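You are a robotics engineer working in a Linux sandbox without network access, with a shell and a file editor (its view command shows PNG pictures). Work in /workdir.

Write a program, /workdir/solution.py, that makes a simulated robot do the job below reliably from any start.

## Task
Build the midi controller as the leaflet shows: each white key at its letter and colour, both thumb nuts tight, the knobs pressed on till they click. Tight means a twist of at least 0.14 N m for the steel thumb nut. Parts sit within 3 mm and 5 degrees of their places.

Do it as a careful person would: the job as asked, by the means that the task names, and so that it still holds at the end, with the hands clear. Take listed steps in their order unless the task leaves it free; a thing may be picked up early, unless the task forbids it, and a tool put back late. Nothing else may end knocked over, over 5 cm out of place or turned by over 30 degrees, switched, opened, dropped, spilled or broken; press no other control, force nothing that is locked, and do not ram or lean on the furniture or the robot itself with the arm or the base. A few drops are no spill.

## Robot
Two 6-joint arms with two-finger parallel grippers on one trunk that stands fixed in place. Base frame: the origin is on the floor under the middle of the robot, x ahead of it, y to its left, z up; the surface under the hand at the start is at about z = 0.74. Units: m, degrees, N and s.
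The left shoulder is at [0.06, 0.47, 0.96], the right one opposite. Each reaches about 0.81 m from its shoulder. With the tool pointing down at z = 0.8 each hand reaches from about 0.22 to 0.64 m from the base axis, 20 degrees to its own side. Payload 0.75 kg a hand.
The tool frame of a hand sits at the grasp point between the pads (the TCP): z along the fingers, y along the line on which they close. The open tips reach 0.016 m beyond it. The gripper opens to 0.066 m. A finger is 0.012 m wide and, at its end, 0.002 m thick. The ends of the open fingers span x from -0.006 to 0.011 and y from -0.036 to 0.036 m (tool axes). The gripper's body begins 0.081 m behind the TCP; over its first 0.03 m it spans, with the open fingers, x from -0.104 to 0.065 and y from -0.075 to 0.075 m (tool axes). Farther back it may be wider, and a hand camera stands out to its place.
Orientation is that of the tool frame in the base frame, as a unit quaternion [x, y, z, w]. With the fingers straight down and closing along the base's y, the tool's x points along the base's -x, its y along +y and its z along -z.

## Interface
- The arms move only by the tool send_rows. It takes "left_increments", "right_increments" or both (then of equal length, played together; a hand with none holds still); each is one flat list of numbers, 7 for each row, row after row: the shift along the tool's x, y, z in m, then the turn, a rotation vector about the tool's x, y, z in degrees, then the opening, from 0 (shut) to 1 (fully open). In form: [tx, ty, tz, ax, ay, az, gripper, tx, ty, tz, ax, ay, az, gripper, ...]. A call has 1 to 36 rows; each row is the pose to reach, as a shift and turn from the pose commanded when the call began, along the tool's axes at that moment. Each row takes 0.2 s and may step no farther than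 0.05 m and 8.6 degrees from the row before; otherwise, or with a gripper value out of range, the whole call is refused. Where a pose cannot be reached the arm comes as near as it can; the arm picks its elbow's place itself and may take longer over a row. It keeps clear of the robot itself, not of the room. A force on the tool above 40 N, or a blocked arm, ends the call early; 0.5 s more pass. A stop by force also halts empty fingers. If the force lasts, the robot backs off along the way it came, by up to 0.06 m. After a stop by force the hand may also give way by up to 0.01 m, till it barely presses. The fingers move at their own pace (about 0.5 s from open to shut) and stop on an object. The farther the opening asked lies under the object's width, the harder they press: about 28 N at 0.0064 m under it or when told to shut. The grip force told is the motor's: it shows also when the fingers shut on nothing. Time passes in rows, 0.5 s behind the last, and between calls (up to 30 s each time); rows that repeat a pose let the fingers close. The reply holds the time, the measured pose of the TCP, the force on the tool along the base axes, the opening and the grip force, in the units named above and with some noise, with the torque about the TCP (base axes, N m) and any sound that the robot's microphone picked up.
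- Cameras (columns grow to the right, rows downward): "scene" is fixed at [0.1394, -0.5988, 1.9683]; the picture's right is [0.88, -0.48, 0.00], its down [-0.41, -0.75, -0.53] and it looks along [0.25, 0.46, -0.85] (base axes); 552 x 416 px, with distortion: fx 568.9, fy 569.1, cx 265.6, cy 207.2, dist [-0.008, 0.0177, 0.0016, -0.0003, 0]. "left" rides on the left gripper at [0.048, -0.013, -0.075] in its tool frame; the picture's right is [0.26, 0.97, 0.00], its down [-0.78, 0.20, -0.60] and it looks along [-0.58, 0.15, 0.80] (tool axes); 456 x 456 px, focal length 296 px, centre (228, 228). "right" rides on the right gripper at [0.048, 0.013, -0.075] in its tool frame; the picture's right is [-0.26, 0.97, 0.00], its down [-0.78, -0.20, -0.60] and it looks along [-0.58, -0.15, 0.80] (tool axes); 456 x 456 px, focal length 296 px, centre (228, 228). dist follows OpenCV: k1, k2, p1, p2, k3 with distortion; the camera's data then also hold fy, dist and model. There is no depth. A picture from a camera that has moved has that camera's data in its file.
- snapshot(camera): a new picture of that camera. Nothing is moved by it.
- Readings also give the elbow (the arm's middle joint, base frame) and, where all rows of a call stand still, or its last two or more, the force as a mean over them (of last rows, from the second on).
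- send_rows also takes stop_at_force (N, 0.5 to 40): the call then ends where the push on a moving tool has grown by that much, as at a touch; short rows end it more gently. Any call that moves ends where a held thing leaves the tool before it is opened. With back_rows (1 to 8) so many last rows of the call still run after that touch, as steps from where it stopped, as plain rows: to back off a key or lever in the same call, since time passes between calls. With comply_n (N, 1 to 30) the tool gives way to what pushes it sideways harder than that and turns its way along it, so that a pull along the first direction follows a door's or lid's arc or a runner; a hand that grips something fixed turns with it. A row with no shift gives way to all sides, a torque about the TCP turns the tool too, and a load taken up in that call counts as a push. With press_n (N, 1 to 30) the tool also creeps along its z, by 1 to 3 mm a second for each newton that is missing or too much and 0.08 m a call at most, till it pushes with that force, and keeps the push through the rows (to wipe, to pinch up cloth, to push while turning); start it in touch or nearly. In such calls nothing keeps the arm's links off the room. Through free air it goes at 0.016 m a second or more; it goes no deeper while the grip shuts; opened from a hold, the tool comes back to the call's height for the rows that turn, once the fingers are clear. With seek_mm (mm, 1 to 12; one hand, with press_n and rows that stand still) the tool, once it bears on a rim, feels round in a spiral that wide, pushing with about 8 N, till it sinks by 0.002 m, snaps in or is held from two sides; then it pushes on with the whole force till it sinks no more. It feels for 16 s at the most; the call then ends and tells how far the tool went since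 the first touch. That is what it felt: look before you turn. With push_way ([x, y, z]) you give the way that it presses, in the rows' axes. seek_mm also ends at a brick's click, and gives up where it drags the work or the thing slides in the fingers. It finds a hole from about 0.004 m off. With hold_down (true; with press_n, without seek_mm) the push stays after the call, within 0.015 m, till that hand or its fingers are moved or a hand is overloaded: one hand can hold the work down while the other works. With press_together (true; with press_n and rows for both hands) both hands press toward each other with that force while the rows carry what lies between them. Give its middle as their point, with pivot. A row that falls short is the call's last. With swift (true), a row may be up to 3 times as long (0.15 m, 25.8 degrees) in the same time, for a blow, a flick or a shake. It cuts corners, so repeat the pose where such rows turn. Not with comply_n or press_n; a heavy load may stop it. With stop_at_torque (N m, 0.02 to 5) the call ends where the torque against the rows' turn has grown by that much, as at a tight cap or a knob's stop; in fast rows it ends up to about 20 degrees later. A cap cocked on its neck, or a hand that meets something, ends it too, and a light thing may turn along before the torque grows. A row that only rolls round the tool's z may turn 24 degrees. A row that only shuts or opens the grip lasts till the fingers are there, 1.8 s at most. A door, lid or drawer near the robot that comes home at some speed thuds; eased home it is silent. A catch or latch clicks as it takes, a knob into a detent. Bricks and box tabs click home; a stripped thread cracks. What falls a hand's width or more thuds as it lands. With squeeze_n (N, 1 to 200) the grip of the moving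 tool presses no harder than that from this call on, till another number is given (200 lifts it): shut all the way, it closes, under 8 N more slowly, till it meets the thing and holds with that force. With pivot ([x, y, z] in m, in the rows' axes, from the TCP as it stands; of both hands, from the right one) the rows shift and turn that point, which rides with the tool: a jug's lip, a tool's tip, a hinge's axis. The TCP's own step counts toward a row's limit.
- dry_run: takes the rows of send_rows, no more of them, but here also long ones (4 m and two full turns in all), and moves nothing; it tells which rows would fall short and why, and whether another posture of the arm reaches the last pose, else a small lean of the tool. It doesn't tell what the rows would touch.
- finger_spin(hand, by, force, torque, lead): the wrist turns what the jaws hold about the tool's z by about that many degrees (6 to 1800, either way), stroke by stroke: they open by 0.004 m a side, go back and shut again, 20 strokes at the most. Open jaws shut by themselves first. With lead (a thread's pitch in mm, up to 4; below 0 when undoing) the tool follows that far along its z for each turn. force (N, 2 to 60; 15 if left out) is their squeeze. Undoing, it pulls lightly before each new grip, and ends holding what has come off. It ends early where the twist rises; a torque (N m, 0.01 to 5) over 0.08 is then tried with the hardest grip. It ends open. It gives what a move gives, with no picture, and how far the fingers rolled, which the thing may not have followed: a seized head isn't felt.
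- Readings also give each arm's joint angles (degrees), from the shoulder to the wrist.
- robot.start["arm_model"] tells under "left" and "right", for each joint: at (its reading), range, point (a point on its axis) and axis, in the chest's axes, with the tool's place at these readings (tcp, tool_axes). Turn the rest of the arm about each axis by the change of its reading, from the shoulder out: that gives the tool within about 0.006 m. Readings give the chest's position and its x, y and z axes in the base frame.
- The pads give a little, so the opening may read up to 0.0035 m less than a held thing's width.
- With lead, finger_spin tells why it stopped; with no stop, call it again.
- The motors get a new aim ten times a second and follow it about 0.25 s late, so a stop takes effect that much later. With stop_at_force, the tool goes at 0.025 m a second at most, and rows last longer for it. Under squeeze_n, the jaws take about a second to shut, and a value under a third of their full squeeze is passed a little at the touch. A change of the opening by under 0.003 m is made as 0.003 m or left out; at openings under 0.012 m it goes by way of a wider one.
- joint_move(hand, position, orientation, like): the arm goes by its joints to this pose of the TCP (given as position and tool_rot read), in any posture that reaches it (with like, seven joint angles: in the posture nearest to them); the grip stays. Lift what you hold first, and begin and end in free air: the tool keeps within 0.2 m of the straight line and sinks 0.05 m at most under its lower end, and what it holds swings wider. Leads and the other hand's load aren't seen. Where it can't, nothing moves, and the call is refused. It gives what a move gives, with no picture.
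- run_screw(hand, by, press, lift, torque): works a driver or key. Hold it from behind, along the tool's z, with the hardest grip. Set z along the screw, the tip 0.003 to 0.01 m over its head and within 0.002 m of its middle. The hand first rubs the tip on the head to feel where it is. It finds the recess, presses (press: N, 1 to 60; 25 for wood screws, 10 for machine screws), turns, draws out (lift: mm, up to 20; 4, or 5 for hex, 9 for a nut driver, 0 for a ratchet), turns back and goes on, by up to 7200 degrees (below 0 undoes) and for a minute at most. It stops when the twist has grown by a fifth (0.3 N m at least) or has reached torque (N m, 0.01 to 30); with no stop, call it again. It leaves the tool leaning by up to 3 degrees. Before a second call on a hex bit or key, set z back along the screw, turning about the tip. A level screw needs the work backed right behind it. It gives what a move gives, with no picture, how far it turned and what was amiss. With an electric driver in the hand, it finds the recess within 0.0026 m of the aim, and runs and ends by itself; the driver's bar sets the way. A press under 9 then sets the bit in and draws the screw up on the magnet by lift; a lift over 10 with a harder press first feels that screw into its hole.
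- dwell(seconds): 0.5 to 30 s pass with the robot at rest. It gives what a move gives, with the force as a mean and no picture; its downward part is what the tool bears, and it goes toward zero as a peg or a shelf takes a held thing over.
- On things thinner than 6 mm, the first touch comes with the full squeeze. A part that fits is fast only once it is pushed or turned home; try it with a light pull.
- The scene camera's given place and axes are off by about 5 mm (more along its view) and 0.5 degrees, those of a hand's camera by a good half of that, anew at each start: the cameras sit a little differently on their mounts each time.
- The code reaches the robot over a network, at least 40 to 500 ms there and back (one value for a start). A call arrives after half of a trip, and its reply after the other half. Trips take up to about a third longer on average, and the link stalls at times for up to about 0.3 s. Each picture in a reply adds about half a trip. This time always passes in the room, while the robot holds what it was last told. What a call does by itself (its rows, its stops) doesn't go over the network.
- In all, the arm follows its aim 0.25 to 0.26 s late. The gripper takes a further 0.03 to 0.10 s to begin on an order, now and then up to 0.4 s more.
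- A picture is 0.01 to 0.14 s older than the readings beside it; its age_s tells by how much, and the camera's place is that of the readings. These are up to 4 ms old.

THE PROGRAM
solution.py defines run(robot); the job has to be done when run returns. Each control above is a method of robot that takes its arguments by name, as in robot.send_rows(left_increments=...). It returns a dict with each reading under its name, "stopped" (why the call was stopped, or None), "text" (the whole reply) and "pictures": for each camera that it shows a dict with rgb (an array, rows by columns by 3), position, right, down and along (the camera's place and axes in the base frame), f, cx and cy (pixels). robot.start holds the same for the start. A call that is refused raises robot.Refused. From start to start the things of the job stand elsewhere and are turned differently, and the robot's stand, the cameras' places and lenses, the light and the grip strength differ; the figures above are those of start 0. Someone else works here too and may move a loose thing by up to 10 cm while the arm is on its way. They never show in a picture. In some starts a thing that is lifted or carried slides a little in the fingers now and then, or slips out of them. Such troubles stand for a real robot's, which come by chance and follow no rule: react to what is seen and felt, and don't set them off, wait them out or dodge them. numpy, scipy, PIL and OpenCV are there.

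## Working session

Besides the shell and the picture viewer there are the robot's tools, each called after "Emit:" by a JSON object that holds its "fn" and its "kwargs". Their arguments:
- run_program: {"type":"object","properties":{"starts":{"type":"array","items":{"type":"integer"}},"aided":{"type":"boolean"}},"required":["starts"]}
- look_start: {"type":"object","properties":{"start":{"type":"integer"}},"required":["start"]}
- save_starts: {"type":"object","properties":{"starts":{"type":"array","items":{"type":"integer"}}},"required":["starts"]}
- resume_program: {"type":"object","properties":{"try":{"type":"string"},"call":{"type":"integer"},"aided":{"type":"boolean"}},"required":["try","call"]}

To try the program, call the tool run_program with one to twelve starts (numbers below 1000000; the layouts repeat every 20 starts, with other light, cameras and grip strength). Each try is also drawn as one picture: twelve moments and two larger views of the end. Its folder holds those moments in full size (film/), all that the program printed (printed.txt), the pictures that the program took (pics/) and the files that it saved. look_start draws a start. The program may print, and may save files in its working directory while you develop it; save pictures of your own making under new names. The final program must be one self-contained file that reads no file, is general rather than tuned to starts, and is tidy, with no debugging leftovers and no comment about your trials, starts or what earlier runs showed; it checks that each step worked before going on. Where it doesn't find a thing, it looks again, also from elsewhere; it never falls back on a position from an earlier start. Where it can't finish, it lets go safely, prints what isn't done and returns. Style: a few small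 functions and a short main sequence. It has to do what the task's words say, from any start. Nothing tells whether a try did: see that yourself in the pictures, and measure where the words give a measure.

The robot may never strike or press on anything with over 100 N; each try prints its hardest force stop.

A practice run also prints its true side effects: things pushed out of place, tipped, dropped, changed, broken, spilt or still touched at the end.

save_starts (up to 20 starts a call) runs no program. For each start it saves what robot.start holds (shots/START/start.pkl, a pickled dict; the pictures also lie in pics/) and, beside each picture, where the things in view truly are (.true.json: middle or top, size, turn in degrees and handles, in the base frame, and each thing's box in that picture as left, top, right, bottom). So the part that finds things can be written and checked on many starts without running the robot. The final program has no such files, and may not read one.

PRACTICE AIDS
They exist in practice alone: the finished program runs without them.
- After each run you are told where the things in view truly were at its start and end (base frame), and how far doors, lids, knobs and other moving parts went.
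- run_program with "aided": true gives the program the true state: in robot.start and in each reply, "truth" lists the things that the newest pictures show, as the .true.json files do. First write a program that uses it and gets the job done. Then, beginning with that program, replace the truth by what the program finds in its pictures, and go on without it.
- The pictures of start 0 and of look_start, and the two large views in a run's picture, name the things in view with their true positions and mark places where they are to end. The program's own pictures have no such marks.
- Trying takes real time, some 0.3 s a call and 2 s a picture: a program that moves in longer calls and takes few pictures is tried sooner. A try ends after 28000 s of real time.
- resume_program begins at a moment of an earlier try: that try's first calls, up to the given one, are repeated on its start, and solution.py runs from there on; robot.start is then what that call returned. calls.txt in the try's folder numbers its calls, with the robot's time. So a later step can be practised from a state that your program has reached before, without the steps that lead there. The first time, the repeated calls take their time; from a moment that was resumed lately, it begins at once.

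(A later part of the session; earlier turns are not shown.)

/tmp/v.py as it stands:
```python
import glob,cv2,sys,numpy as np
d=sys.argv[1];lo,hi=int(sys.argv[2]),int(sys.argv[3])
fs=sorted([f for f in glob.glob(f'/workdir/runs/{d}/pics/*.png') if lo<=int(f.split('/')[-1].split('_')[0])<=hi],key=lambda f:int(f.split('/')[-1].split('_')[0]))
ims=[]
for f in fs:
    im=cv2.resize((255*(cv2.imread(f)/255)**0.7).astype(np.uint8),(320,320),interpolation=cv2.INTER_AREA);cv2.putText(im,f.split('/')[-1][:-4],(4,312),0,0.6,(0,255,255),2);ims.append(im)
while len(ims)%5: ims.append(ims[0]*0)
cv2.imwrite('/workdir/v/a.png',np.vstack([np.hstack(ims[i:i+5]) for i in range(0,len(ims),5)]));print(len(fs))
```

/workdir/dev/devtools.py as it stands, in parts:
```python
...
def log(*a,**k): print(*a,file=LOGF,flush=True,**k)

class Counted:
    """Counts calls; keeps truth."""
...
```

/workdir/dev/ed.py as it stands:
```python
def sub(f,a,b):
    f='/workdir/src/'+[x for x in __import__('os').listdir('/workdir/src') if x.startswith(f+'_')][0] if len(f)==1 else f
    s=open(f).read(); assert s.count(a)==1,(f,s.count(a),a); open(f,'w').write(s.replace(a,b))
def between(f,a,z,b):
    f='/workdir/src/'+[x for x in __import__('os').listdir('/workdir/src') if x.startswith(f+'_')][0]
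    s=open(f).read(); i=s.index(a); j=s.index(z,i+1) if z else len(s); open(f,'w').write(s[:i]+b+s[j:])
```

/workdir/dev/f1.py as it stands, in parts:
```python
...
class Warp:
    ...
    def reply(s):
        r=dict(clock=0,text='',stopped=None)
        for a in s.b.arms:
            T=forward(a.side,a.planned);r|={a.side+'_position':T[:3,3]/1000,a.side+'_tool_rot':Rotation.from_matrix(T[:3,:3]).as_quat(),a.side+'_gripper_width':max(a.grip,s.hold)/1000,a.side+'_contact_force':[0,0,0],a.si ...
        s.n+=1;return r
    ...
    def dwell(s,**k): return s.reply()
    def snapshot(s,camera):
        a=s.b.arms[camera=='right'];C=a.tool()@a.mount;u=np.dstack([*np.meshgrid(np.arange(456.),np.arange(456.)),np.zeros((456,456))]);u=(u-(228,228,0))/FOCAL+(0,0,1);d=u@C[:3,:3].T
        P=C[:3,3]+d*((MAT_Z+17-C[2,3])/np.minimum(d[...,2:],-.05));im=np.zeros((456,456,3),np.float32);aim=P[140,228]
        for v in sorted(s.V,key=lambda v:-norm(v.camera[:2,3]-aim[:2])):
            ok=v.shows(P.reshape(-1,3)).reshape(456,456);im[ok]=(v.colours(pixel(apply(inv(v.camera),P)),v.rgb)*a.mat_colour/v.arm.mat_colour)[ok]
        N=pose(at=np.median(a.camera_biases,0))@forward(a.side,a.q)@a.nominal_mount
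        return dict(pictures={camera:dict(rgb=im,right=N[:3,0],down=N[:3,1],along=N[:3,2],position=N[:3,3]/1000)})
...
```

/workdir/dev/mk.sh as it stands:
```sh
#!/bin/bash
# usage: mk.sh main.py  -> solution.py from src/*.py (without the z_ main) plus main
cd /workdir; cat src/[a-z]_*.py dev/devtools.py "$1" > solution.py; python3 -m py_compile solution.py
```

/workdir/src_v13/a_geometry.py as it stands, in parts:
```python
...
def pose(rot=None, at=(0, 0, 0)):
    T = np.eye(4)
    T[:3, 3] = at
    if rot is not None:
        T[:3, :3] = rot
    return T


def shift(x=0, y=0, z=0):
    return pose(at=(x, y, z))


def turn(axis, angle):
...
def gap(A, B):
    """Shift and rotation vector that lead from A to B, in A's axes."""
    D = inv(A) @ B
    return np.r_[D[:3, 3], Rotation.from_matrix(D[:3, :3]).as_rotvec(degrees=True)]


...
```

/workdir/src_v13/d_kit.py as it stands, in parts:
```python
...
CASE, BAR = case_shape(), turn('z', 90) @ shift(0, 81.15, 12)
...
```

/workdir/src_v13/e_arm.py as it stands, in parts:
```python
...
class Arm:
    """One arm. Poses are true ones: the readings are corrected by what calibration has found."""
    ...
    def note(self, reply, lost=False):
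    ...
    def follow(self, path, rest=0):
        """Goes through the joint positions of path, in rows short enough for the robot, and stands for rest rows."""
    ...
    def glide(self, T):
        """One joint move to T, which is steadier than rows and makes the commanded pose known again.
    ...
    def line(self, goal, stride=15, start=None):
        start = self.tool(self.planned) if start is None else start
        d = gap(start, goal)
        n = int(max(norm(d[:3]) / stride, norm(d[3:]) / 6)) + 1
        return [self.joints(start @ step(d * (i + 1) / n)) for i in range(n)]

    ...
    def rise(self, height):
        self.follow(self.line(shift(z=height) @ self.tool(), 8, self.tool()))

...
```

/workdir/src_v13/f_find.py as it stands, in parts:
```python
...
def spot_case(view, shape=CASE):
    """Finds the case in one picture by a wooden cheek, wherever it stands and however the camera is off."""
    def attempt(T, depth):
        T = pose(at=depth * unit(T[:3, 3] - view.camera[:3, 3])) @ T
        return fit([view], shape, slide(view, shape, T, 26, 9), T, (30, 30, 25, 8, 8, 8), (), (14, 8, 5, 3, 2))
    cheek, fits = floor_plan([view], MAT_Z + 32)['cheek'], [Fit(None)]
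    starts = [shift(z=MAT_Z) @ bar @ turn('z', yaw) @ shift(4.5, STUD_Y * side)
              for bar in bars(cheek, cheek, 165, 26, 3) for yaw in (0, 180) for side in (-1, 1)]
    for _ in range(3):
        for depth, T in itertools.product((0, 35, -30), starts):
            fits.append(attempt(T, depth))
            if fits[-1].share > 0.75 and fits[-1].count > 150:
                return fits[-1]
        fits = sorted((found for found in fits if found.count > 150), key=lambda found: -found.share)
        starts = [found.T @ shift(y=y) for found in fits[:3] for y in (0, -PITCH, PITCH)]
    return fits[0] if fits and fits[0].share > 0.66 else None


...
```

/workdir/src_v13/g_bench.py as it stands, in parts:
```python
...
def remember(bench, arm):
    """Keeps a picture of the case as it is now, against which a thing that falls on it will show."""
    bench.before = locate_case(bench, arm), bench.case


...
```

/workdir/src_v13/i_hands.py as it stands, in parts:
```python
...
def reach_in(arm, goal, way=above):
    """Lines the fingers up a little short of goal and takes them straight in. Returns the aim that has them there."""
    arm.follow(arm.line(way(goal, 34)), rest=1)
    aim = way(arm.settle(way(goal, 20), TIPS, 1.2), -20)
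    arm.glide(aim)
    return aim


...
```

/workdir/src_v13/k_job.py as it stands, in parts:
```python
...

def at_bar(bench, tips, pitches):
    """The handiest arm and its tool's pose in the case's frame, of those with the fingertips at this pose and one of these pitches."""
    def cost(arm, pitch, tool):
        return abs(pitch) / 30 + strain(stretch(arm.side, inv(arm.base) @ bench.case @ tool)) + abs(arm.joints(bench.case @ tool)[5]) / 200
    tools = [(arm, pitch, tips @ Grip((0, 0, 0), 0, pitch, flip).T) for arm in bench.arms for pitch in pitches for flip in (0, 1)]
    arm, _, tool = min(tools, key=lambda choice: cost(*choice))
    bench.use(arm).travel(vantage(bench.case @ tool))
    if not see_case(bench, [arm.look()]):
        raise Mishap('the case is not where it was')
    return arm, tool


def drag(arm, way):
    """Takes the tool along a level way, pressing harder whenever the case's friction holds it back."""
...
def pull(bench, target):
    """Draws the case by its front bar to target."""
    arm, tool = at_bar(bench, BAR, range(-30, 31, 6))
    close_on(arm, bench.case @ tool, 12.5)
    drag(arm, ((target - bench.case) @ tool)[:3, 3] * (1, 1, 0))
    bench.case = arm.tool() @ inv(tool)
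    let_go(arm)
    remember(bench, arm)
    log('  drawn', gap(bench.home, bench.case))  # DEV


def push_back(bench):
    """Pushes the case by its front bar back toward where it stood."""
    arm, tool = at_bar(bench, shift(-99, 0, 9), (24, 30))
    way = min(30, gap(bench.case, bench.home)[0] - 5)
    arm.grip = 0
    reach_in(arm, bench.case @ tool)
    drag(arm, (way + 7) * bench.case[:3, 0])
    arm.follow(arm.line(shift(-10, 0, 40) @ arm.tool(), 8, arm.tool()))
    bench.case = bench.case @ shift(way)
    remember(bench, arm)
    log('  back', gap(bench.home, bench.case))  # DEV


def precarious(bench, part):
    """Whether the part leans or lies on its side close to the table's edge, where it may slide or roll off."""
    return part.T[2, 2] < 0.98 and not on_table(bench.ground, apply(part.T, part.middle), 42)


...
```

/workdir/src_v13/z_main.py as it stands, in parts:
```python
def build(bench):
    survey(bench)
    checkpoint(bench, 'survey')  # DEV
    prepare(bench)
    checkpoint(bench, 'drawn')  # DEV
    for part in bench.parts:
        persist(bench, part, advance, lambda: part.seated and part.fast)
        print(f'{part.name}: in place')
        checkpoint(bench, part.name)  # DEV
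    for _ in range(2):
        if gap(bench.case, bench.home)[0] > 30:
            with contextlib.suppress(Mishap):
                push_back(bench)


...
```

View /workdir/v/a.png

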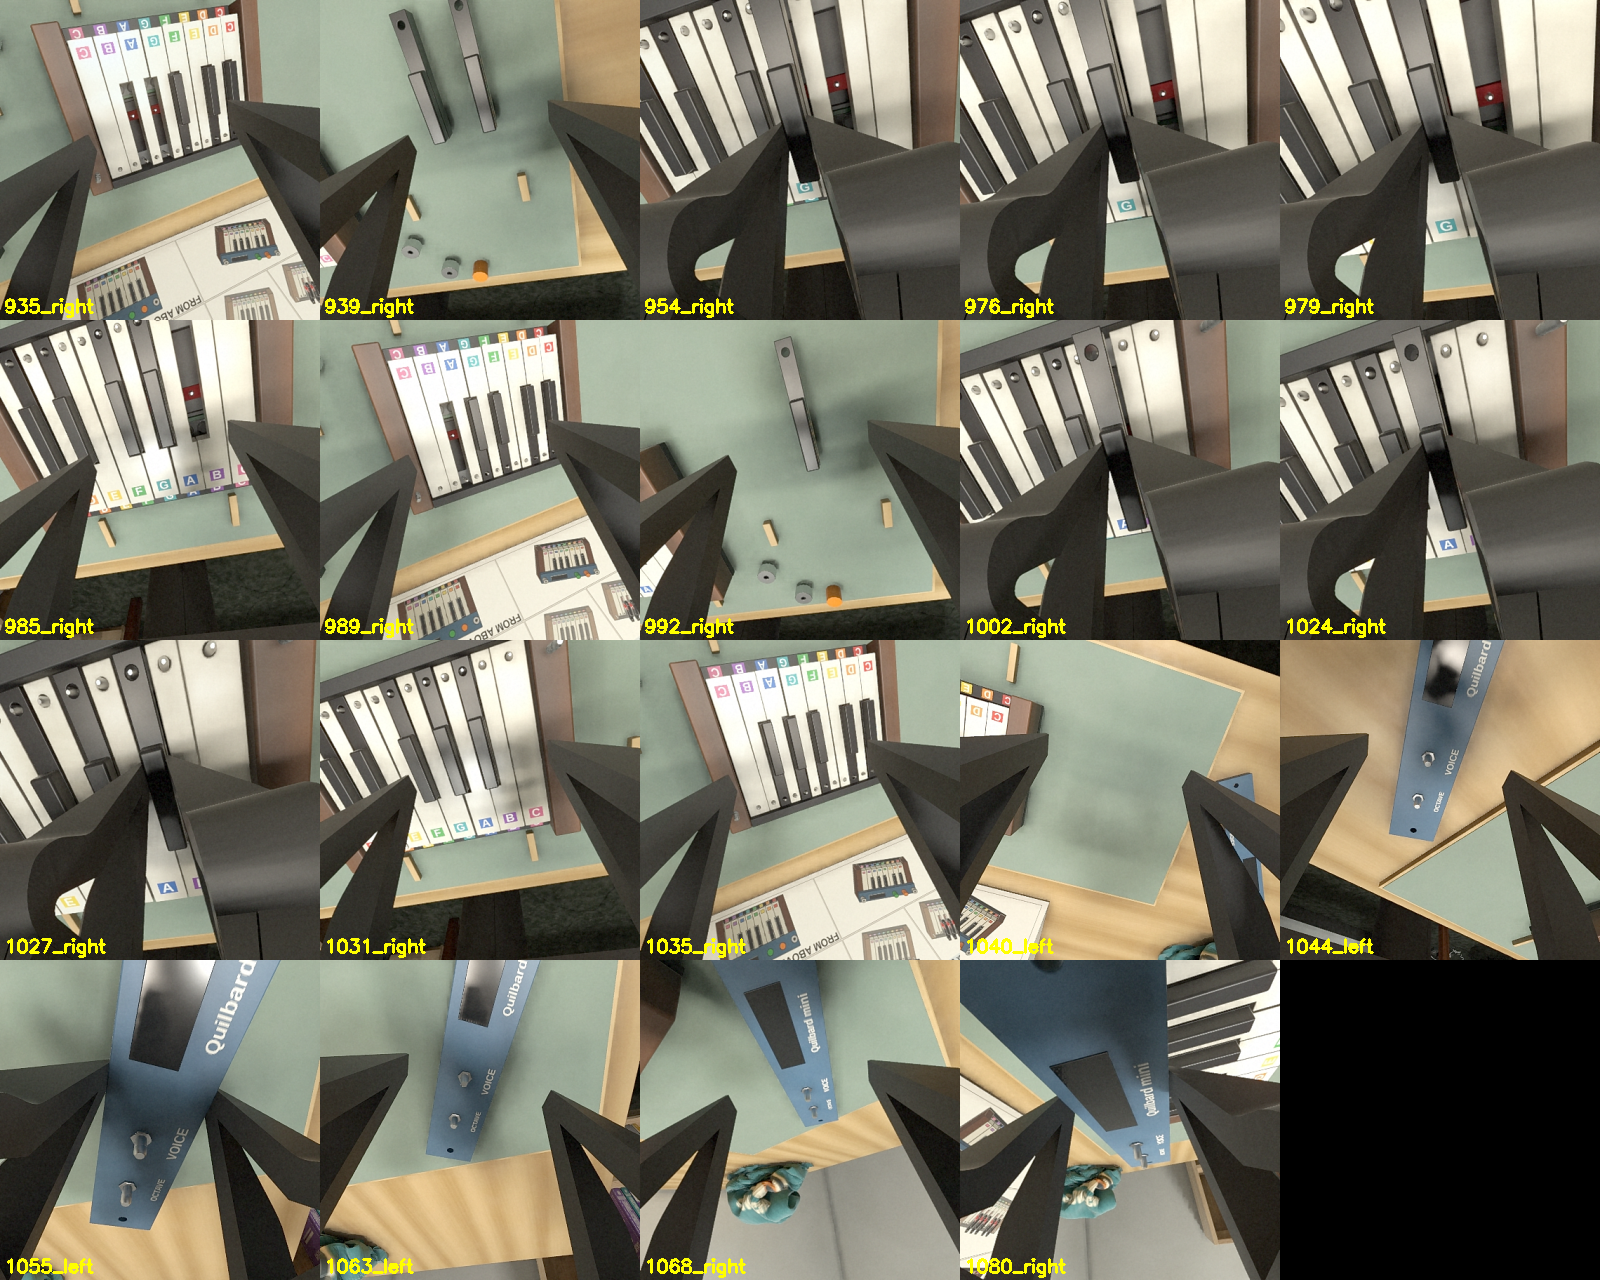

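```bash
cd /workdir; python3 /tmp/v.py 038_start303 1080 1172
```

```text
16
```

View /workdir/v/a.png

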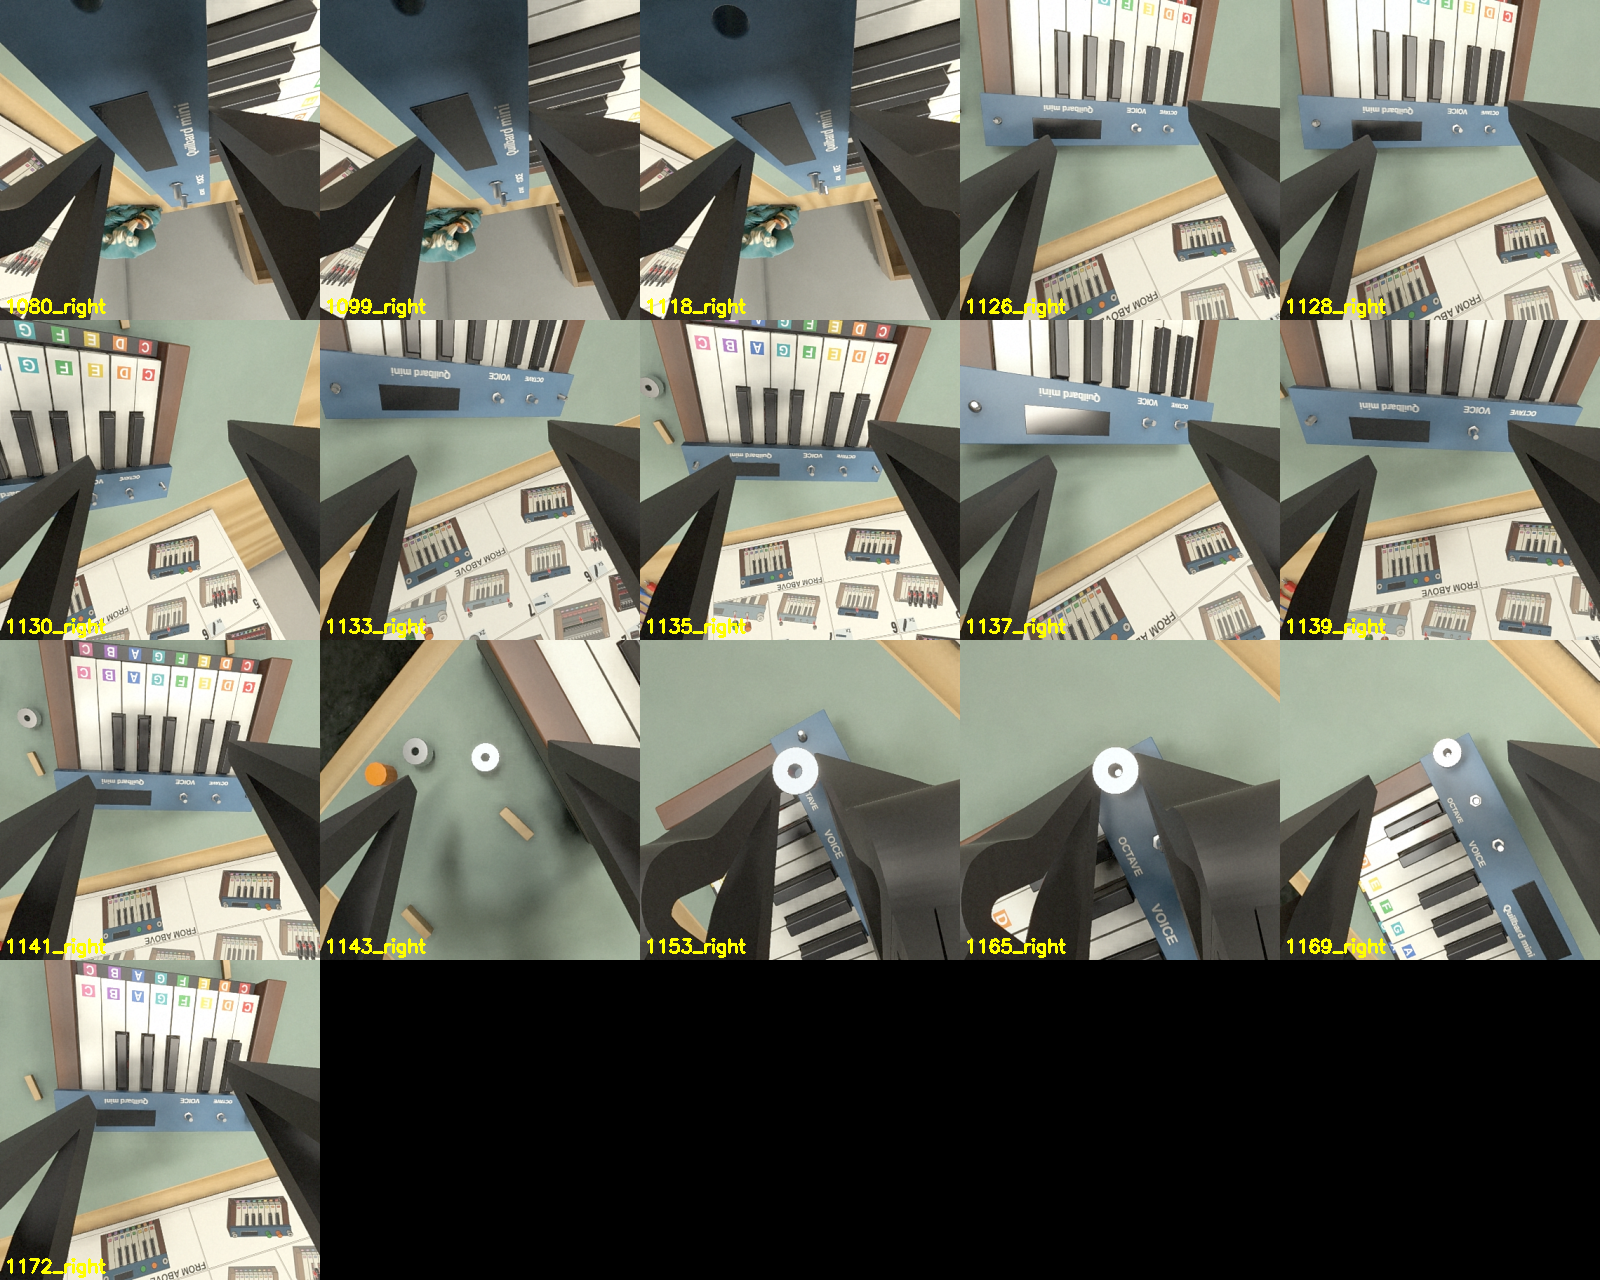

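```bash
cd /workdir; cat > /tmp/e.py <<'E'
from ed import *
between('k','def push_back(bench):','def precarious','''def push_back(bench):
    """Pushes the case toward where it stood, at its front bar or at a cheek, and off its middle so as to straighten it."""
    off = gap(bench.case, bench.home)
    faces = [(turn('z', angle), half, z) for angle, half, z in ((0, 87, 9), (90, 118, 22), (-90, 118, 22))]
    face, half, z = max(faces, key=lambda face: face[0][:3, 0] @ off[:3])
    arm, tool = at_case(bench, face @ shift(-half - 12, np.clip(-3 * off[5], -50, 50), z), (24, 30))
    way = min(30, face[:3, 0] @ off[:3] - 5)
    arm.grip = 0
    reach_in(arm, bench.case @ tool)
    drag(arm, (way + 7) * (bench.case @ face)[:3, 0])
    arm.follow(arm.line(pose(at=(0, 0, 40) - 10 * (bench.case @ face)[:3, 0]) @ arm.tool(), 8, arm.tool()))
    bench.case = bench.case @ pose(at=way * face[:3, 0])
    remember(bench, arm)
    log('  back', gap(bench.home, bench.case))  # DEV


''')
sub('k','def at_bar(bench','def at_case(bench')
sub('k','at_bar(bench, BAR','at_case(bench, BAR')
sub('z','''    for _ in range(2):
        if gap(bench.case, bench.home)[0] > 30:
''','''    for _ in range(3):
        x, y = gap(bench.case, bench.home)[:2]
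        if np.hypot(max(x, 0), y) > 30:
''')
E
dev/py /tmp/e.py; cat > dev/m11.py <<'E'
def run(robot):
    r=Counted(robot);a=Arm(r,'right');a.grip=0
    a.glide(a.tool())
    def snap(): r.snapshot(camera='scene');r.snapshot(camera='right')
    snap();print(a.tool()[:3,3],a.force,a.reply['right_moment'],a.opening)
    for h in (15,30,30):
        low=a.tool();a.rise(h);print(h,(a.tool()-low)[:3,3],a.force,a.reply['right_moment'],a.opening)
        a.note(r.dwell(seconds=0.5));print('  ',(a.tool()-low)[:3,3],a.force,a.reply['right_moment']);snap()
E
dev/mk.sh dev/m11.py
```

```text
(no output)
```

Emit:
{"fn": "resume_program", "kwargs": {"try": "038_start303", "call": 1057}}

```text
start 303: the program ran to its end; ended at 1557 s after 15 calls; force stops 0; side effects: mini rail is still touched; mini key cs does not stay where it was left; mini key gs does not stay where it was left; mini key e does not stay where it was left; mini key g does not stay where it was left; mini key d does not stay where it was left; picture: runs/039_start303/film.png
truly, at the start (base frame, m): contact strip middle [0.45, -0.3, 0.762], turned -90.0 degrees; low c key middle [0.567, 0.203, 0.756], turned -90.0 degrees; black key middle [0.565, -0.22, 0.761], turned -90.0 degrees; d key middle [0.402, 0.151, 0.756], turned -90.0 degrees; black key middle [0.565, -0.261, 0.761], turned -90.0 degrees; e key middle [0.567, 0.099, 0.756], turned -90.0 degrees; f key middle [0.373, 0.348, 0.747], turned 132.0 degrees; black key middle [0.565, -0.302, 0.761], turned -90.0 degrees; g key middle [0.402, 0.099, 0.756], turned -90.0 degrees; black key middle [0.565, -0.343, 0.761], turned -90.0 degrees; a key middle [0.567, 0.151, 0.756], turned -90.0 degrees; black key middle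 [0.525, -0.399, 0.761], turned -114.0 degrees; b key middle [0.402, 0.203, 0.756], turned -90.0 degrees; high c key middle [0.632, 0.341, 0.747], turned 78.0 degrees; control rail middle [0.367, -0.06, 0.768], turned -90.0 degrees; steel thumb nut middle [0.399, -0.22, 0.757], turned 28.0 degrees
truly, at the end (base frame, m): low c key middle [0.482, 0.017, 0.779], turned -91.0 degrees; black key middle [0.506, -0.021, 0.785], turned -90.0 degrees; d key middle [0.483, -0.006, 0.779], turned -91.0 degrees; black key middle [0.505, -0.062, 0.785], turned -90.0 degrees; e key middle [0.482, -0.029, 0.779], turned -90.0 degrees; f key middle [0.481, -0.053, 0.779], turned -91.0 degrees; black key middle [0.504, -0.116, 0.785], turned -90.0 degrees; g key middle [0.482, -0.077, 0.779], turned -91.0 degrees; black key middle [0.505, -0.089, 0.785], turned -90.0 degrees; a key middle [0.481, -0.101, 0.779], turned -91.0 degrees; black key middle [0.506, 0.008, 0.785], turned -91.0 degrees; b key middle [0.481, -0.124, 0.779], turned -91.0 degrees; high c key middle [0.481, -0.147, 0.779], turned -90.0 degrees; control rail middle [0.535, -0.06, 0.84], turned -92.0 degrees; steel thumb nut middle [0.399, -0.22, 0.757], turned 28.0 degrees; steel thumb nut middle [0.356, -0.253, 0.757], turned -179.0 degrees
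[ 548.1 -114.3  829.2] [1.9 1.9 0.6] [-0.07, -0.06, -0.05] 45.400000000000006
15 [-2.4  0.3  7.7] [ 2.2  3.6 -5.7] [-0.1, -0.16, -0.26] 45.6
   [-2.4  0.4  8.2] [ 2.5  2.7 -6.8] [-0.13, -0.13, -0.26]
30 [-3.3  1.7 17.7] [ 4.6  4.7 -9.8] [0.01, -0.27, -0.53] 45.6
   [-3.3  1.8 18.3] [ 3.1  4.2 -9.6] [0.01, -0.21, -0.5]
30 [-3.6 -2.8  8.2] [  3.8   3.5 -12.7] [0.08, -0.23, -0.31] 45.6
   [-4.  -2.8 10.3] [  6.2   4.1 -11.5] [0.14, -0.1, -0.23]
```

```bash
cd /workdir; cp dev/final_037.py solution.py; wc solution.py; ls src; diff -r src src_v13; ls runs | tail -5
```

```text
 2059 13381 99926 solution.py
a_geometry.py
b_vision.py
c_kinematics.py
d_kit.py
e_arm.py
f_find.py
g_bench.py
h_plan.py
i_hands.py
j_fasten.py
k_job.py
z_main.py
diff -r src/k_job.py src_v13/k_job.py
101c101
< def at_case(bench, tips, pitches):
---
> def at_bar(bench, tips, pitches):
128c128
<     arm, tool = at_case(bench, BAR, range(-30, 31, 6))
---
>     arm, tool = at_bar(bench, BAR, range(-30, 31, 6))
138,143c138,140
<     """Pushes the case toward where it stood, at its front bar or at a cheek, and off its middle so as to straighten it."""
<     off = gap(bench.case, bench.home)
<     faces = [(turn('z', angle), half, z) for angle, half, z in ((0, 87, 9), (90, 118, 22), (-90, 118, 22))]
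<     face, half, z = max(faces, key=lambda face: face[0][:3, 0] @ off[:3])
<     arm, tool = at_case(bench, face @ shift(-half - 12, np.clip(-3 * off[5], -50, 50), z), (24, 30))
<     way = min(30, face[:3, 0] @ off[:3] - 5)
---
>     """Pushes the case by its front bar back toward where it stood."""
>     arm, tool = at_bar(bench, shift(-99, 0, 9), (24, 30))
>     way = min(30, gap(bench.case, bench.home)[0] - 5)
146,148c143,145
<     drag(arm, (way + 7) * (bench.case @ face)[:3, 0])
<     arm.follow(arm.line(pose(at=(0, 0, 40) - 10 * (bench.case @ face)[:3, 0]) @ arm.tool(), 8, arm.tool()))
<     bench.case = bench.case @ pose(at=way * face[:3, 0])
---
>     drag(arm, (way + 7) * bench.case[:3, 0])
>     arm.follow(arm.line(shift(-10, 0, 40) @ arm.tool(), 8, arm.tool()))
>     bench.case = bench.case @ shift(way)
diff -r src/z_main.py src_v13/z_main.py
12,14c12,13
<     for _ in range(3):
<         x, y = gap(bench.case, bench.home)[:2]
<         if np.hypot(max(x, 0), y) > 30:
---
>     for _ in range(2):
>         if gap(bench.case, bench.home)[0] > 30:
038_start303
038_start408
038_start502
038_start617
039_start303
```

```bash
cd /workdir; ls runs/039_start303 runs/039_start303/pics | head -30; cat runs/039_start303/printed.txt; cat src/k_job.py src/z_main.py
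```

```text
runs/039_start303:
calls.txt
film
film.png
log.txt
pics
printed.txt
solution.py

runs/039_start303/pics:
1120_scene.json
1120_scene.png
1121_right.json
1121_right.png
1124_scene.json
1124_scene.png
1125_right.json
1125_right.png
1128_scene.json
1128_scene.png
1129_right.json
1129_right.png
1132_scene.json
1132_scene.png
1133_right.json
1133_right.png
[ 548.1 -114.3  829.2] [1.9 1.9 0.6] [-0.07, -0.06, -0.05] 45.400000000000006
15 [-2.4  0.3  7.7] [ 2.2  3.6 -5.7] [-0.1, -0.16, -0.26] 45.6
   [-2.4  0.4  8.2] [ 2.5  2.7 -6.8] [-0.13, -0.13, -0.26]
30 [-3.3  1.7 17.7] [ 4.6  4.7 -9.8] [0.01, -0.27, -0.53] 45.6
   [-3.3  1.8 18.3] [ 3.1  4.2 -9.6] [0.01, -0.21, -0.5]
30 [-3.6 -2.8  8.2] [  3.8   3.5 -12.7] [0.08, -0.23, -0.31] 45.6
   [-4.  -2.8 10.3] [  6.2   4.1 -11.5] [0.14, -0.1, -0.23]


# ---------------------------------------------------------------- the job


def recover(bench, part):
    """After a mishap: frees the hands and finds the case again, and the part unless it is still held."""
    for arm in bench.arms:
        if arm.held and arm.empty():
            arm.held.T, arm.held = arm.tool() @ arm.in_hand, None
        if not arm.held and arm.grip == 0 and arm.opening > 3:
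            arm.set_grip(arm.opening + 9)
        if not arm.parked:
            arm.rise(30)
    if bench.holder():
        locate_case(bench, bench.use(bench.holder()), bench.holder().held)
    else:
        find(bench, part)


def carry(bench, part, move):
    if move is None:
        return shove(bench, part)
    arm, grip, goal = move
    log('MOVE', part.name, arm.side, np.array(grip.tips), grip.pitch, grip.flip, goal if isinstance(goal, str) else (goal[:3, 3], round(heading(goal))), 't', arm.reply['clock'])  # DEV
    part.shun(grip, 0.5)  # a grip that keeps failing gives way to others
    fetch(bench, bench.use(arm), part, grip)
    if not isinstance(goal, str):
        set_down(bench, arm, goal)
    elif goal == 'seat':
        install(bench, arm)
    else:
        hand_over(bench, arm)
    part.shun(grip, -0.5)


def next_move(bench, part):
    """Plans the part's next move, with a fresh look at the table if it has to be put down there."""
    move = plan_move(bench, part)
    if move is None or not isinstance(move[2], str):
        target = bench.case[:3, 3] - (150, 0, 0) if move is None else move[2][:3, 3]
        bench.map(look_down(bench.nearest_arm(target) if move is None else bench.use(move[0]), target))
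        move = plan_move(bench, part)
    return move


def put_away(bench, arm):
    """Puts the held part on the nearest free spot: upright if it is held so, else as it can lie, else as it hangs."""
    part, held = arm.held, Grip((0, 0, 0), arm.width, 0, 0)
    held.T = inv(arm.in_hand)
    toppled = [turn('y', 90), turn('x', 180)] if part.round else [turn('x', angle) for angle in (90, -90, 180)]
    for rest in [np.eye(4), *toppled, pose((DOWN @ arm.in_hand)[:3, :3])]:
        move = stopover(bench, part, [{(arm, held): 0}], lambda at: norm(at - arm.tool()[:3, 3]) / 100, rest, 6)
        if move:
            return set_down(bench, bench.use(arm), move[2])
    raise Stuck(f'there is no room to put the {part.name} down')


def advance(bench, part):
    """One move on the part's way from where it is to being fast in its seat."""
    if part.seated:
        (tighten if part.kind == 'nut' else press)(bench, part)
    else:
        carry(bench, part, next_move(bench, part))


def persist(bench, part, action, done):
    """Repeats an action on the part till it is done, getting over mishaps."""
    upset, searches = False, 0
    for _ in range(40):
        try:
            if upset:
                upset = False
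                recover(bench, part)
            elif bench.holder():
                put_away(bench, bench.holder())
            elif done():
                return
            elif part.T is not None:
                action(bench, part)
            elif searches < 2:
                searches += 1
                survey(bench)
                upset = part.T is None
            else:
                raise Stuck(f'the {part.name} is not to be found')
        except Mishap as mishap:
            print(f'{part.name}: {mishap}')
            log('MISHAP', mishap)  # DEV
            upset = True
    raise Stuck(f'the {part.name} would not go in')


def clear_away(bench, part, case):
    move = plan_aside(bench, part, case) or next_move(bench, part)
    if move and str(move[2]) == 'seat':
        raise Stuck(f'there is no room for the {part.name}')
    carry(bench, part, move)


def at_case(bench, tips, pitches):
    """The handiest arm and its tool's pose in the case's frame, of those with the fingertips at this pose and one of these pitches."""
    def cost(arm, pitch, tool):
        return abs(pitch) / 30 + strain(stretch(arm.side, inv(arm.base) @ bench.case @ tool)) + abs(arm.joints(bench.case @ tool)[5]) / 200
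    tools = [(arm, pitch, tips @ Grip((0, 0, 0), 0, pitch, flip).T) for arm in bench.arms for pitch in pitches for flip in (0, 1)]
    arm, _, tool = min(tools, key=lambda choice: cost(*choice))
    bench.use(arm).travel(vantage(bench.case @ tool))
    if not see_case(bench, [arm.look()]):
        raise Mishap('the case is not where it was')
    return arm, tool


def drag(arm, way):
    """Takes the tool along a level way, pressing harder whenever the case's friction holds it back."""
    start, along, force, done = arm.tool(), unit(way), np.zeros(3), 0
    slanted = along - (0, 0, 0.4 * along[0])  # else the hand rides up as it pushes outward, and bears down as it pulls
    while force @ along < 20 and done < norm(way) - 2:
        arm.push(pose(at=min(done + 3, norm(way)) * along) @ start, force)
        moved = (arm.tool() - start)[:3, 3]
        log('  pull', force, moved, arm.force)  # DEV
        force += 1.5 * (moved @ along < done + 2) * slanted - (0, 0, 0.15 * moved[2])
        done = moved @ along
    arm.push(arm.tool())


def pull(bench, target):
    """Draws the case by its front bar to target."""
    arm, tool = at_case(bench, BAR, range(-30, 31, 6))
    close_on(arm, bench.case @ tool, 12.5)
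    drag(arm, ((target - bench.case) @ tool)[:3, 3] * (1, 1, 0))
    bench.case = arm.tool() @ inv(tool)
    let_go(arm)
    remember(bench, arm)
    log('  drawn', gap(bench.home, bench.case))  # DEV


def push_back(bench):
    """Pushes the case toward where it stood, at its front bar or at a cheek, and off its middle so as to straighten it."""
    off = gap(bench.case, bench.home)
    faces = [(turn('z', angle), half, z) for angle, half, z in ((0, 87, 9), (90, 118, 22), (-90, 118, 22))]
    face, half, z = max(faces, key=lambda face: face[0][:3, 0] @ off[:3])
    arm, tool = at_case(bench, face @ shift(-half - 12, np.clip(-3 * off[5], -50, 50), z), (24, 30))
    way = min(30, face[:3, 0] @ off[:3] - 5)
    arm.grip = 0
    reach_in(arm, bench.case @ tool)
    drag(arm, (way + 7) * (bench.case @ face)[:3, 0])
    arm.follow(arm.line(pose(at=(0, 0, 40) - 10 * (bench.case @ face)[:3, 0]) @ arm.tool(), 8, arm.tool()))
    bench.case = bench.case @ pose(at=way * face[:3, 0])
    remember(bench, arm)
    log('  back', gap(bench.home, bench.case))  # DEV


def precarious(bench, part):
    """Whether the part leans or lies on its side close to the table's edge, where it may slide or roll off."""
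    return part.T[2, 2] < 0.98 and not on_table(bench.ground, apply(part.T, part.middle), 42)


def prepare(bench):
    """Puts parts aside that lie badly, then draws the case a little toward the robot, so that the hands reach its back."""
    def placed_well(part):
        return part.T is None or not (precarious(bench, part) or far > 8 and CASE.touches(part.shape, inv(target) @ part.T, 16))
    far = np.mean([(inv(arm.base) @ bench.home)[0, 3] for arm in bench.arms]) - 480
    target = bench.home @ shift(-np.clip(far, 0, 36))
    remember(bench, bench.use(bench.arms[1]))
    for part in bench.parts:
        persist(bench, part, functools.partial(clear_away, case=target), functools.partial(placed_well, part))
    if far > 8:
        persist(bench, bench.parts[0], lambda *_: pull(bench, target), lambda: gap(target, bench.case)[0] < 8)


def build(bench):
    survey(bench)
    checkpoint(bench, 'survey')  # DEV
    prepare(bench)
    checkpoint(bench, 'drawn')  # DEV
    for part in bench.parts:
        persist(bench, part, advance, lambda: part.seated and part.fast)
        print(f'{part.name}: in place')
        checkpoint(bench, part.name)  # DEV
    for _ in range(3):
        x, y = gap(bench.case, bench.home)[:2]
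        if np.hypot(max(x, 0), y) > 30:
            with contextlib.suppress(Mishap):
                push_back(bench)


def withdraw(bench):
    """Puts down what is still held and takes the hands clear."""
    for arm in bench.arms:
        if arm.held:
            with contextlib.suppress(Stuck, Mishap):
                put_away(bench, arm)
        with contextlib.suppress(Mishap):
            arm.park()


def run(robot):
    bench = Bench(robot)
    try:
        build(bench)
    except (Stuck, Mishap) as reason:
        print(f'Giving up: {reason}.')
    withdraw(bench)
    undone = [part.name for part in bench.parts if not (part.seated and part.fast)]
    print('Not done: ' + ', '.join(undone) if undone else 'The controller is built.')
```

```bash
cd /workdir; cat src/i_hands.py; cat dev/m11.py
```

```text
# ---------------------------------------------------------------- taking and placing

TIPS = [(2.4, -10, 16.5), (2.4, 10, 16.5)]


def above(tool, height):
    """The tool raised by height, in the plane between its fingers."""
    return tool @ pose(at=height * unit(tool[2, :3] * (1, 0, 1)))


def behind(tool, distance):
    return tool @ shift(z=-distance)


def vantage(goal):
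    """A pose from which the camera shows what the fingers would have at goal."""
    return behind(above(goal, 40), 30)


def reach_in(arm, goal, way=above):
    """Lines the fingers up a little short of goal and takes them straight in. Returns the aim that has them there."""
    arm.follow(arm.line(way(goal, 34)), rest=1)
    aim = way(arm.settle(way(goal, 20), TIPS, 1.2), -20)
    arm.glide(aim)
    return aim


def close_on(arm, goal, width, way=above, play=7):
    """Brings the fingers round something of this width at goal and shuts them."""
    arm.grip = width + play
    reach_in(arm, goal, way)
    arm.set_grip(0)
    log('  grip', round(arm.opening, 1), gap(goal, arm.tool()))  # DEV
    if abs(arm.opening - width) > 3.6:
        arm.set_grip(width + play)
        arm.follow(arm.line(way(goal, 34)))
        raise Mishap('the fingers missed')


def pinched(arm, T, tool):
    """Where in the hand a part is that lay at T and was to be gripped by tool: the jaws centre it, but leave the rest."""
    return PADS @ inv(tool @ PADS @ step(gap(tool @ PADS, inv(T) @ arm.tool() @ PADS) * (1, 0, 1, 0, 1, 0)))


def fetch(bench, arm, part, grip):
    ways = (stance(bench, arm, part, grip.T, grip.width, part.T, rough=rough)[1] for rough in (False, True))
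    S = inv(part.T) @ next(way for way in ways if way is not None)
    arm.grip = FULL_OPENING
    arm.travel(vantage(part.T @ S @ grip.T))
    view = arm.look()
    found = see_part(bench, view, part)
    shot(view, [(part.shape, found.T)], 'fetch ' + part.name)  # DEV
    if found.score < 0.33:
        part.end_views = [view] if part.kind == 'knob' else []
        raise Mishap(f'the {part.name} is not where it was')
    part.T = min((levelled(part, found.T) @ spun for spun in part.turns), key=lambda T: norm(gap(part.T, T)[3:]))
    close_on(arm, shift(z=-3 * (part.kind == 'strip')) @ part.T @ S @ grip.T, grip.width)
    arm.take(part, pinched(arm, part.T @ S, grip.T))
    bench.vacate(part)
    arm.rise(35)


def let_go(arm, way=above):
    """Opens the fingers a little and takes them away to where the camera shows the part."""
    tool, arm.held = arm.tool(), None
    arm.set_grip(arm.opening + 5.5)
    arm.glide(way(tool, 20))
    arm.grip = FULL_OPENING
    arm.follow(arm.line(behind(way(tool, 40), 30)), rest=2)


def set_down(bench, arm, spot):
    part = arm.held
    spot = stance(bench, arm, part, inv(arm.in_hand), arm.width, spot, 6, 0)[1]
    if spot is None:
        raise Mishap(f'the {part.name} cannot be put down as it is held')
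    bench.bare &= heights([(part.shape, spot)], 8) == 0
    arm.travel(shift(z=35) @ spot @ inv(arm.in_hand))
    see_held(arm.look())
    arm.glide(shift(z=-8.5) @ arm.settle(shift(z=8) @ spot @ inv(arm.in_hand), TIPS, 2.5))
    part.T = spot
    let_go(arm)
    view = arm.look()
    found = see_part(bench, view, part)
    shot(view, [(part.shape, found.T)], 'down ' + part.name)  # DEV
    if found.score < 0.45:
        raise Mishap(f'the {part.name} is not where it was put')
    part.T = levelled(part, found.T)


def hand_over(bench, giver):
    """Passes the held part to the other hand, which takes it by its top."""
    part, taker = giver.held, bench.partner(giver)
    plan = meeting(bench, giver, part, inv(giver.in_hand), giver.width)
    if plan is None:
        raise Mishap(f'the {part.name} cannot be passed on as it is held')
    T, tool, width = plan
    giver.travel(T @ inv(giver.in_hand), MAT_Z + 70)
    T = see_held(giver.look())
    taker.grip = width + 25
    taker.travel(behind(T @ tool, 55), MAT_Z + 70)
    view, hand = taker.look(), [(hand_shape(round(giver.width)), giver.tool())]
    starts = [T @ shift(x, y) for x in (0, -6, 6) for y in (0, -4, 4, -8, 8)]
    found = max((fit([view], part.shape, start, T, (5, 5, 3, 2, 2, 2), hand) for start in starts), key=lambda found: found.share)
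    log('  handover', round(found.share, 2), int(found.count), gap(T, found.T))  # DEV
    shot(view, [(part.shape, found.T)], 'hand ' + part.name)  # DEV
    if found.share < 0.4:
        raise Mishap(f'the {part.name} is not held as it seemed')
    close_on(taker, found.T @ tool, width, behind, 12)
    taker.take(part, pinched(taker, found.T, tool))
    let_go(giver, behind)
    giver.park()


def shove(bench, part):
    """Pushes a part that the fingers cannot get round to where they can."""
    arm, tool, push = plan_shove(bench, part)
    log('MOVE shove', part.name, arm.side, tool[:3, 3], tool[:3, 2], push)  # DEV
    arm.grip = 0
    bench.use(arm).travel(above(tool, 50))
    aim = reach_in(arm, tool)
    for share in np.linspace(0, 1, 7)[1:]:
        arm.glide(pose(at=share * push) @ aim)
        log('  shove', arm.tool()[:3, 3], arm.force)  # DEV
    arm.rise(35)
    part.T = pose(at=push - 10 * unit(push)) @ part.T
    find(bench, part)


def way_in(bench, arm, part):
    """The part's poses in the case's frame from just over its pins down to where it is let go."""
    end = stance(bench, arm, part, inv(arm.in_hand), arm.width, bench.case @ part.seat, part.drop + 3, 0)[1]
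    if end is None:
        raise Mishap(f'the {part.name} cannot be put in as it is held')
    end = inv(bench.case) @ end
    seat = shift(z=part.seat[2, 3] - end[2, 3]) @ end
    end = shift(z=max(end[2, 3] - seat[2, 3] + (part.kind == 'white'), part.proud - 1)) @ seat
    if part.kind != 'strip':
        return [shift(z=part.entry + z) @ seat for z in (2.5, -3.5)] + [end]
    low = min((-1, 1), key=lambda s: stretch(arm.side, bench.case @ seat @ turn('y', 12 * s) @ inv(arm.in_hand)))
    ways = [[seat @ shift(0.5 * s * (tilt > 5), 0, z + 94 * np.sin(np.radians(tilt))) @ turn('y', tilt * s)
             for tilt, z in ((12, 16), (12, 3), (9, 2), (6, 2), (3, 2))] + [end] for s in (low, -low)]
    return next((way for way in ways if bench.clear(hand_shape(round(arm.width)), bench.case @ way[1] @ inv(arm.in_hand), part)), ways[0])


def line_up(bench, arm, part, offset):
    """Brings the held part over its seat, going by pictures. Returns its way in and the aim that has it at the way's start."""
    planned = way_in(bench, arm, part)
    over = bench.case @ planned[0] @ inv(arm.in_hand)
    arm.travel(behind(over, 45) if part.round else shift(z=22) @ over, MAT_Z + 75)
    for again in (False,) if part.round else (False, True):
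        view = arm.look()
        see_held(view)
        if not see_case(bench, [view], part):
            shot(view, [bench.others(part)[0], (part.shape, view.tool @ arm.in_hand)], 'LOST ' + part.name)  # DEV
            locate_case(bench, arm, part)
            return None, None
        if part.round:
            see_pin(bench, view, part)
        way = [bench.case @ shift(*offset) @ T for T in (planned if part.round else way_in(bench, arm, part))]
        holes = apply(arm.in_hand, part.holes)
        miss = apply(view.tool, holes) - apply(way[0], part.holes)
        log('  miss', miss.ravel())  # DEV
        shot(view, [bench.others(part)[0], (part.shape, view.tool @ arm.in_hand)] + ([(PINS[part.kind], bench.case @ part.seat @ shift(z=part.entry))] if part.round else []), 'hover ' + part.name)  # DEV
        if not again or norm(miss * (1, 1, 0.3)).max() > 0.7:
            aim = arm.settle(way[0] @ inv(arm.in_hand), holes, 0.55)
    return way, aim


def lower_in(arm, part, way, aim):
    """Lowers the held part along its way, feeling round if it stands on a pin's tip, and trims its place.
    Returns how far it stays above the way's end."""
    def miss():
        return apply(arm.tool() @ arm.in_hand, part.holes) - apply(T, part.holes)
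    trim = aim @ arm.in_hand @ inv(way[0])
    for T in way[1:]:
        aim = pose(at=apply(trim, way[0][:3, 3]) - way[0][:3, 3]) @ pose(trim[:3, :3] @ T[:3, :3], T[:3, 3]) @ inv(arm.in_hand)
        arm.glide(aim)
        log('  sink', miss().ravel(), arm.force)  # DEV
        for x, y in (*-circle(0, 0, 1.1, 6), (0, 0)) if T is way[1] and part.kind != 'strip' else ():
            if miss()[0, 2] > 1.2:
                arm.glide(shift(x, y) @ aim)
                log('  feel', miss()[0], arm.force)  # DEV
    view = arm.look()
    see_held(view)
    log('  end', miss().ravel(), 'drop', T[2, 3] - MAT_Z - part.seat[2, 3])  # DEV
    shot(view, [(part.shape, view.tool @ arm.in_hand)], 'end ' + part.name)  # DEV
    for _ in range(0 if part.round else 3):
        if miss()[:, 2].max() < 7 and abs(miss()[-1, :2]).max() > 0.8:
            aim = shift(*-0.7 * miss()[-1, :2]) @ aim
            arm.glide(aim)
            log('  trim', miss().ravel(), arm.force)  # DEV
    return miss()[:, 2].max()


def comes_free(arm):
    """Lifts the held part a little and returns whether it came. One that sticks is on its pins."""
    low = arm.tool()
    arm.rise(15)
    if arm.tool()[2, 3] > low[2, 3] + 4:
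        return True
    log('  sticks', arm.force)  # DEV
    arm.push(low)
    return False


def install(bench, arm):
    part, first = arm.held, arm.in_hand
    for attempt, offset in enumerate([(0, 0), (0, 0), *circle(0, 0, 1.2, 6)[[3, 0, 2, 5, 4, 1]]][:8 if part.round else 4]):
        way, aim = line_up(bench, arm, part, offset)
        slides_down = part.kind == 'rail' or attempt and part.kind == 'black'
        if way and (lower_in(arm, part, way, aim) < (9 if slides_down else 4.7) or not comes_free(arm)):
            break
        if part.kind in ('black', 'rail') and norm(gap(first, arm.in_hand)[3:]) > 6:
            raise Mishap(f'the {part.name} has turned in the fingers')
    else:
        raise Mishap(f'the {part.name} does not go down')
    part.T = arm.tool() @ arm.in_hand
    let_go(arm)
    inspect(bench, arm, part)
    part.fast |= part.kind == 'knob' and arm.clicked


def run(robot):
    r=Counted(robot);a=Arm(r,'right');a.grip=0
    a.glide(a.tool())
    def snap(): r.snapshot(camera='scene');r.snapshot(camera='right')
    snap();print(a.tool()[:3,3],a.force,a.reply['right_moment'],a.opening)
    for h in (15,30,30):
        low=a.tool();a.rise(h);print(h,(a.tool()-low)[:3,3],a.force,a.reply['right_moment'],a.opening)
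        a.note(r.dwell(seconds=0.5));print('  ',(a.tool()-low)[:3,3],a.force,a.reply['right_moment']);snap()
```

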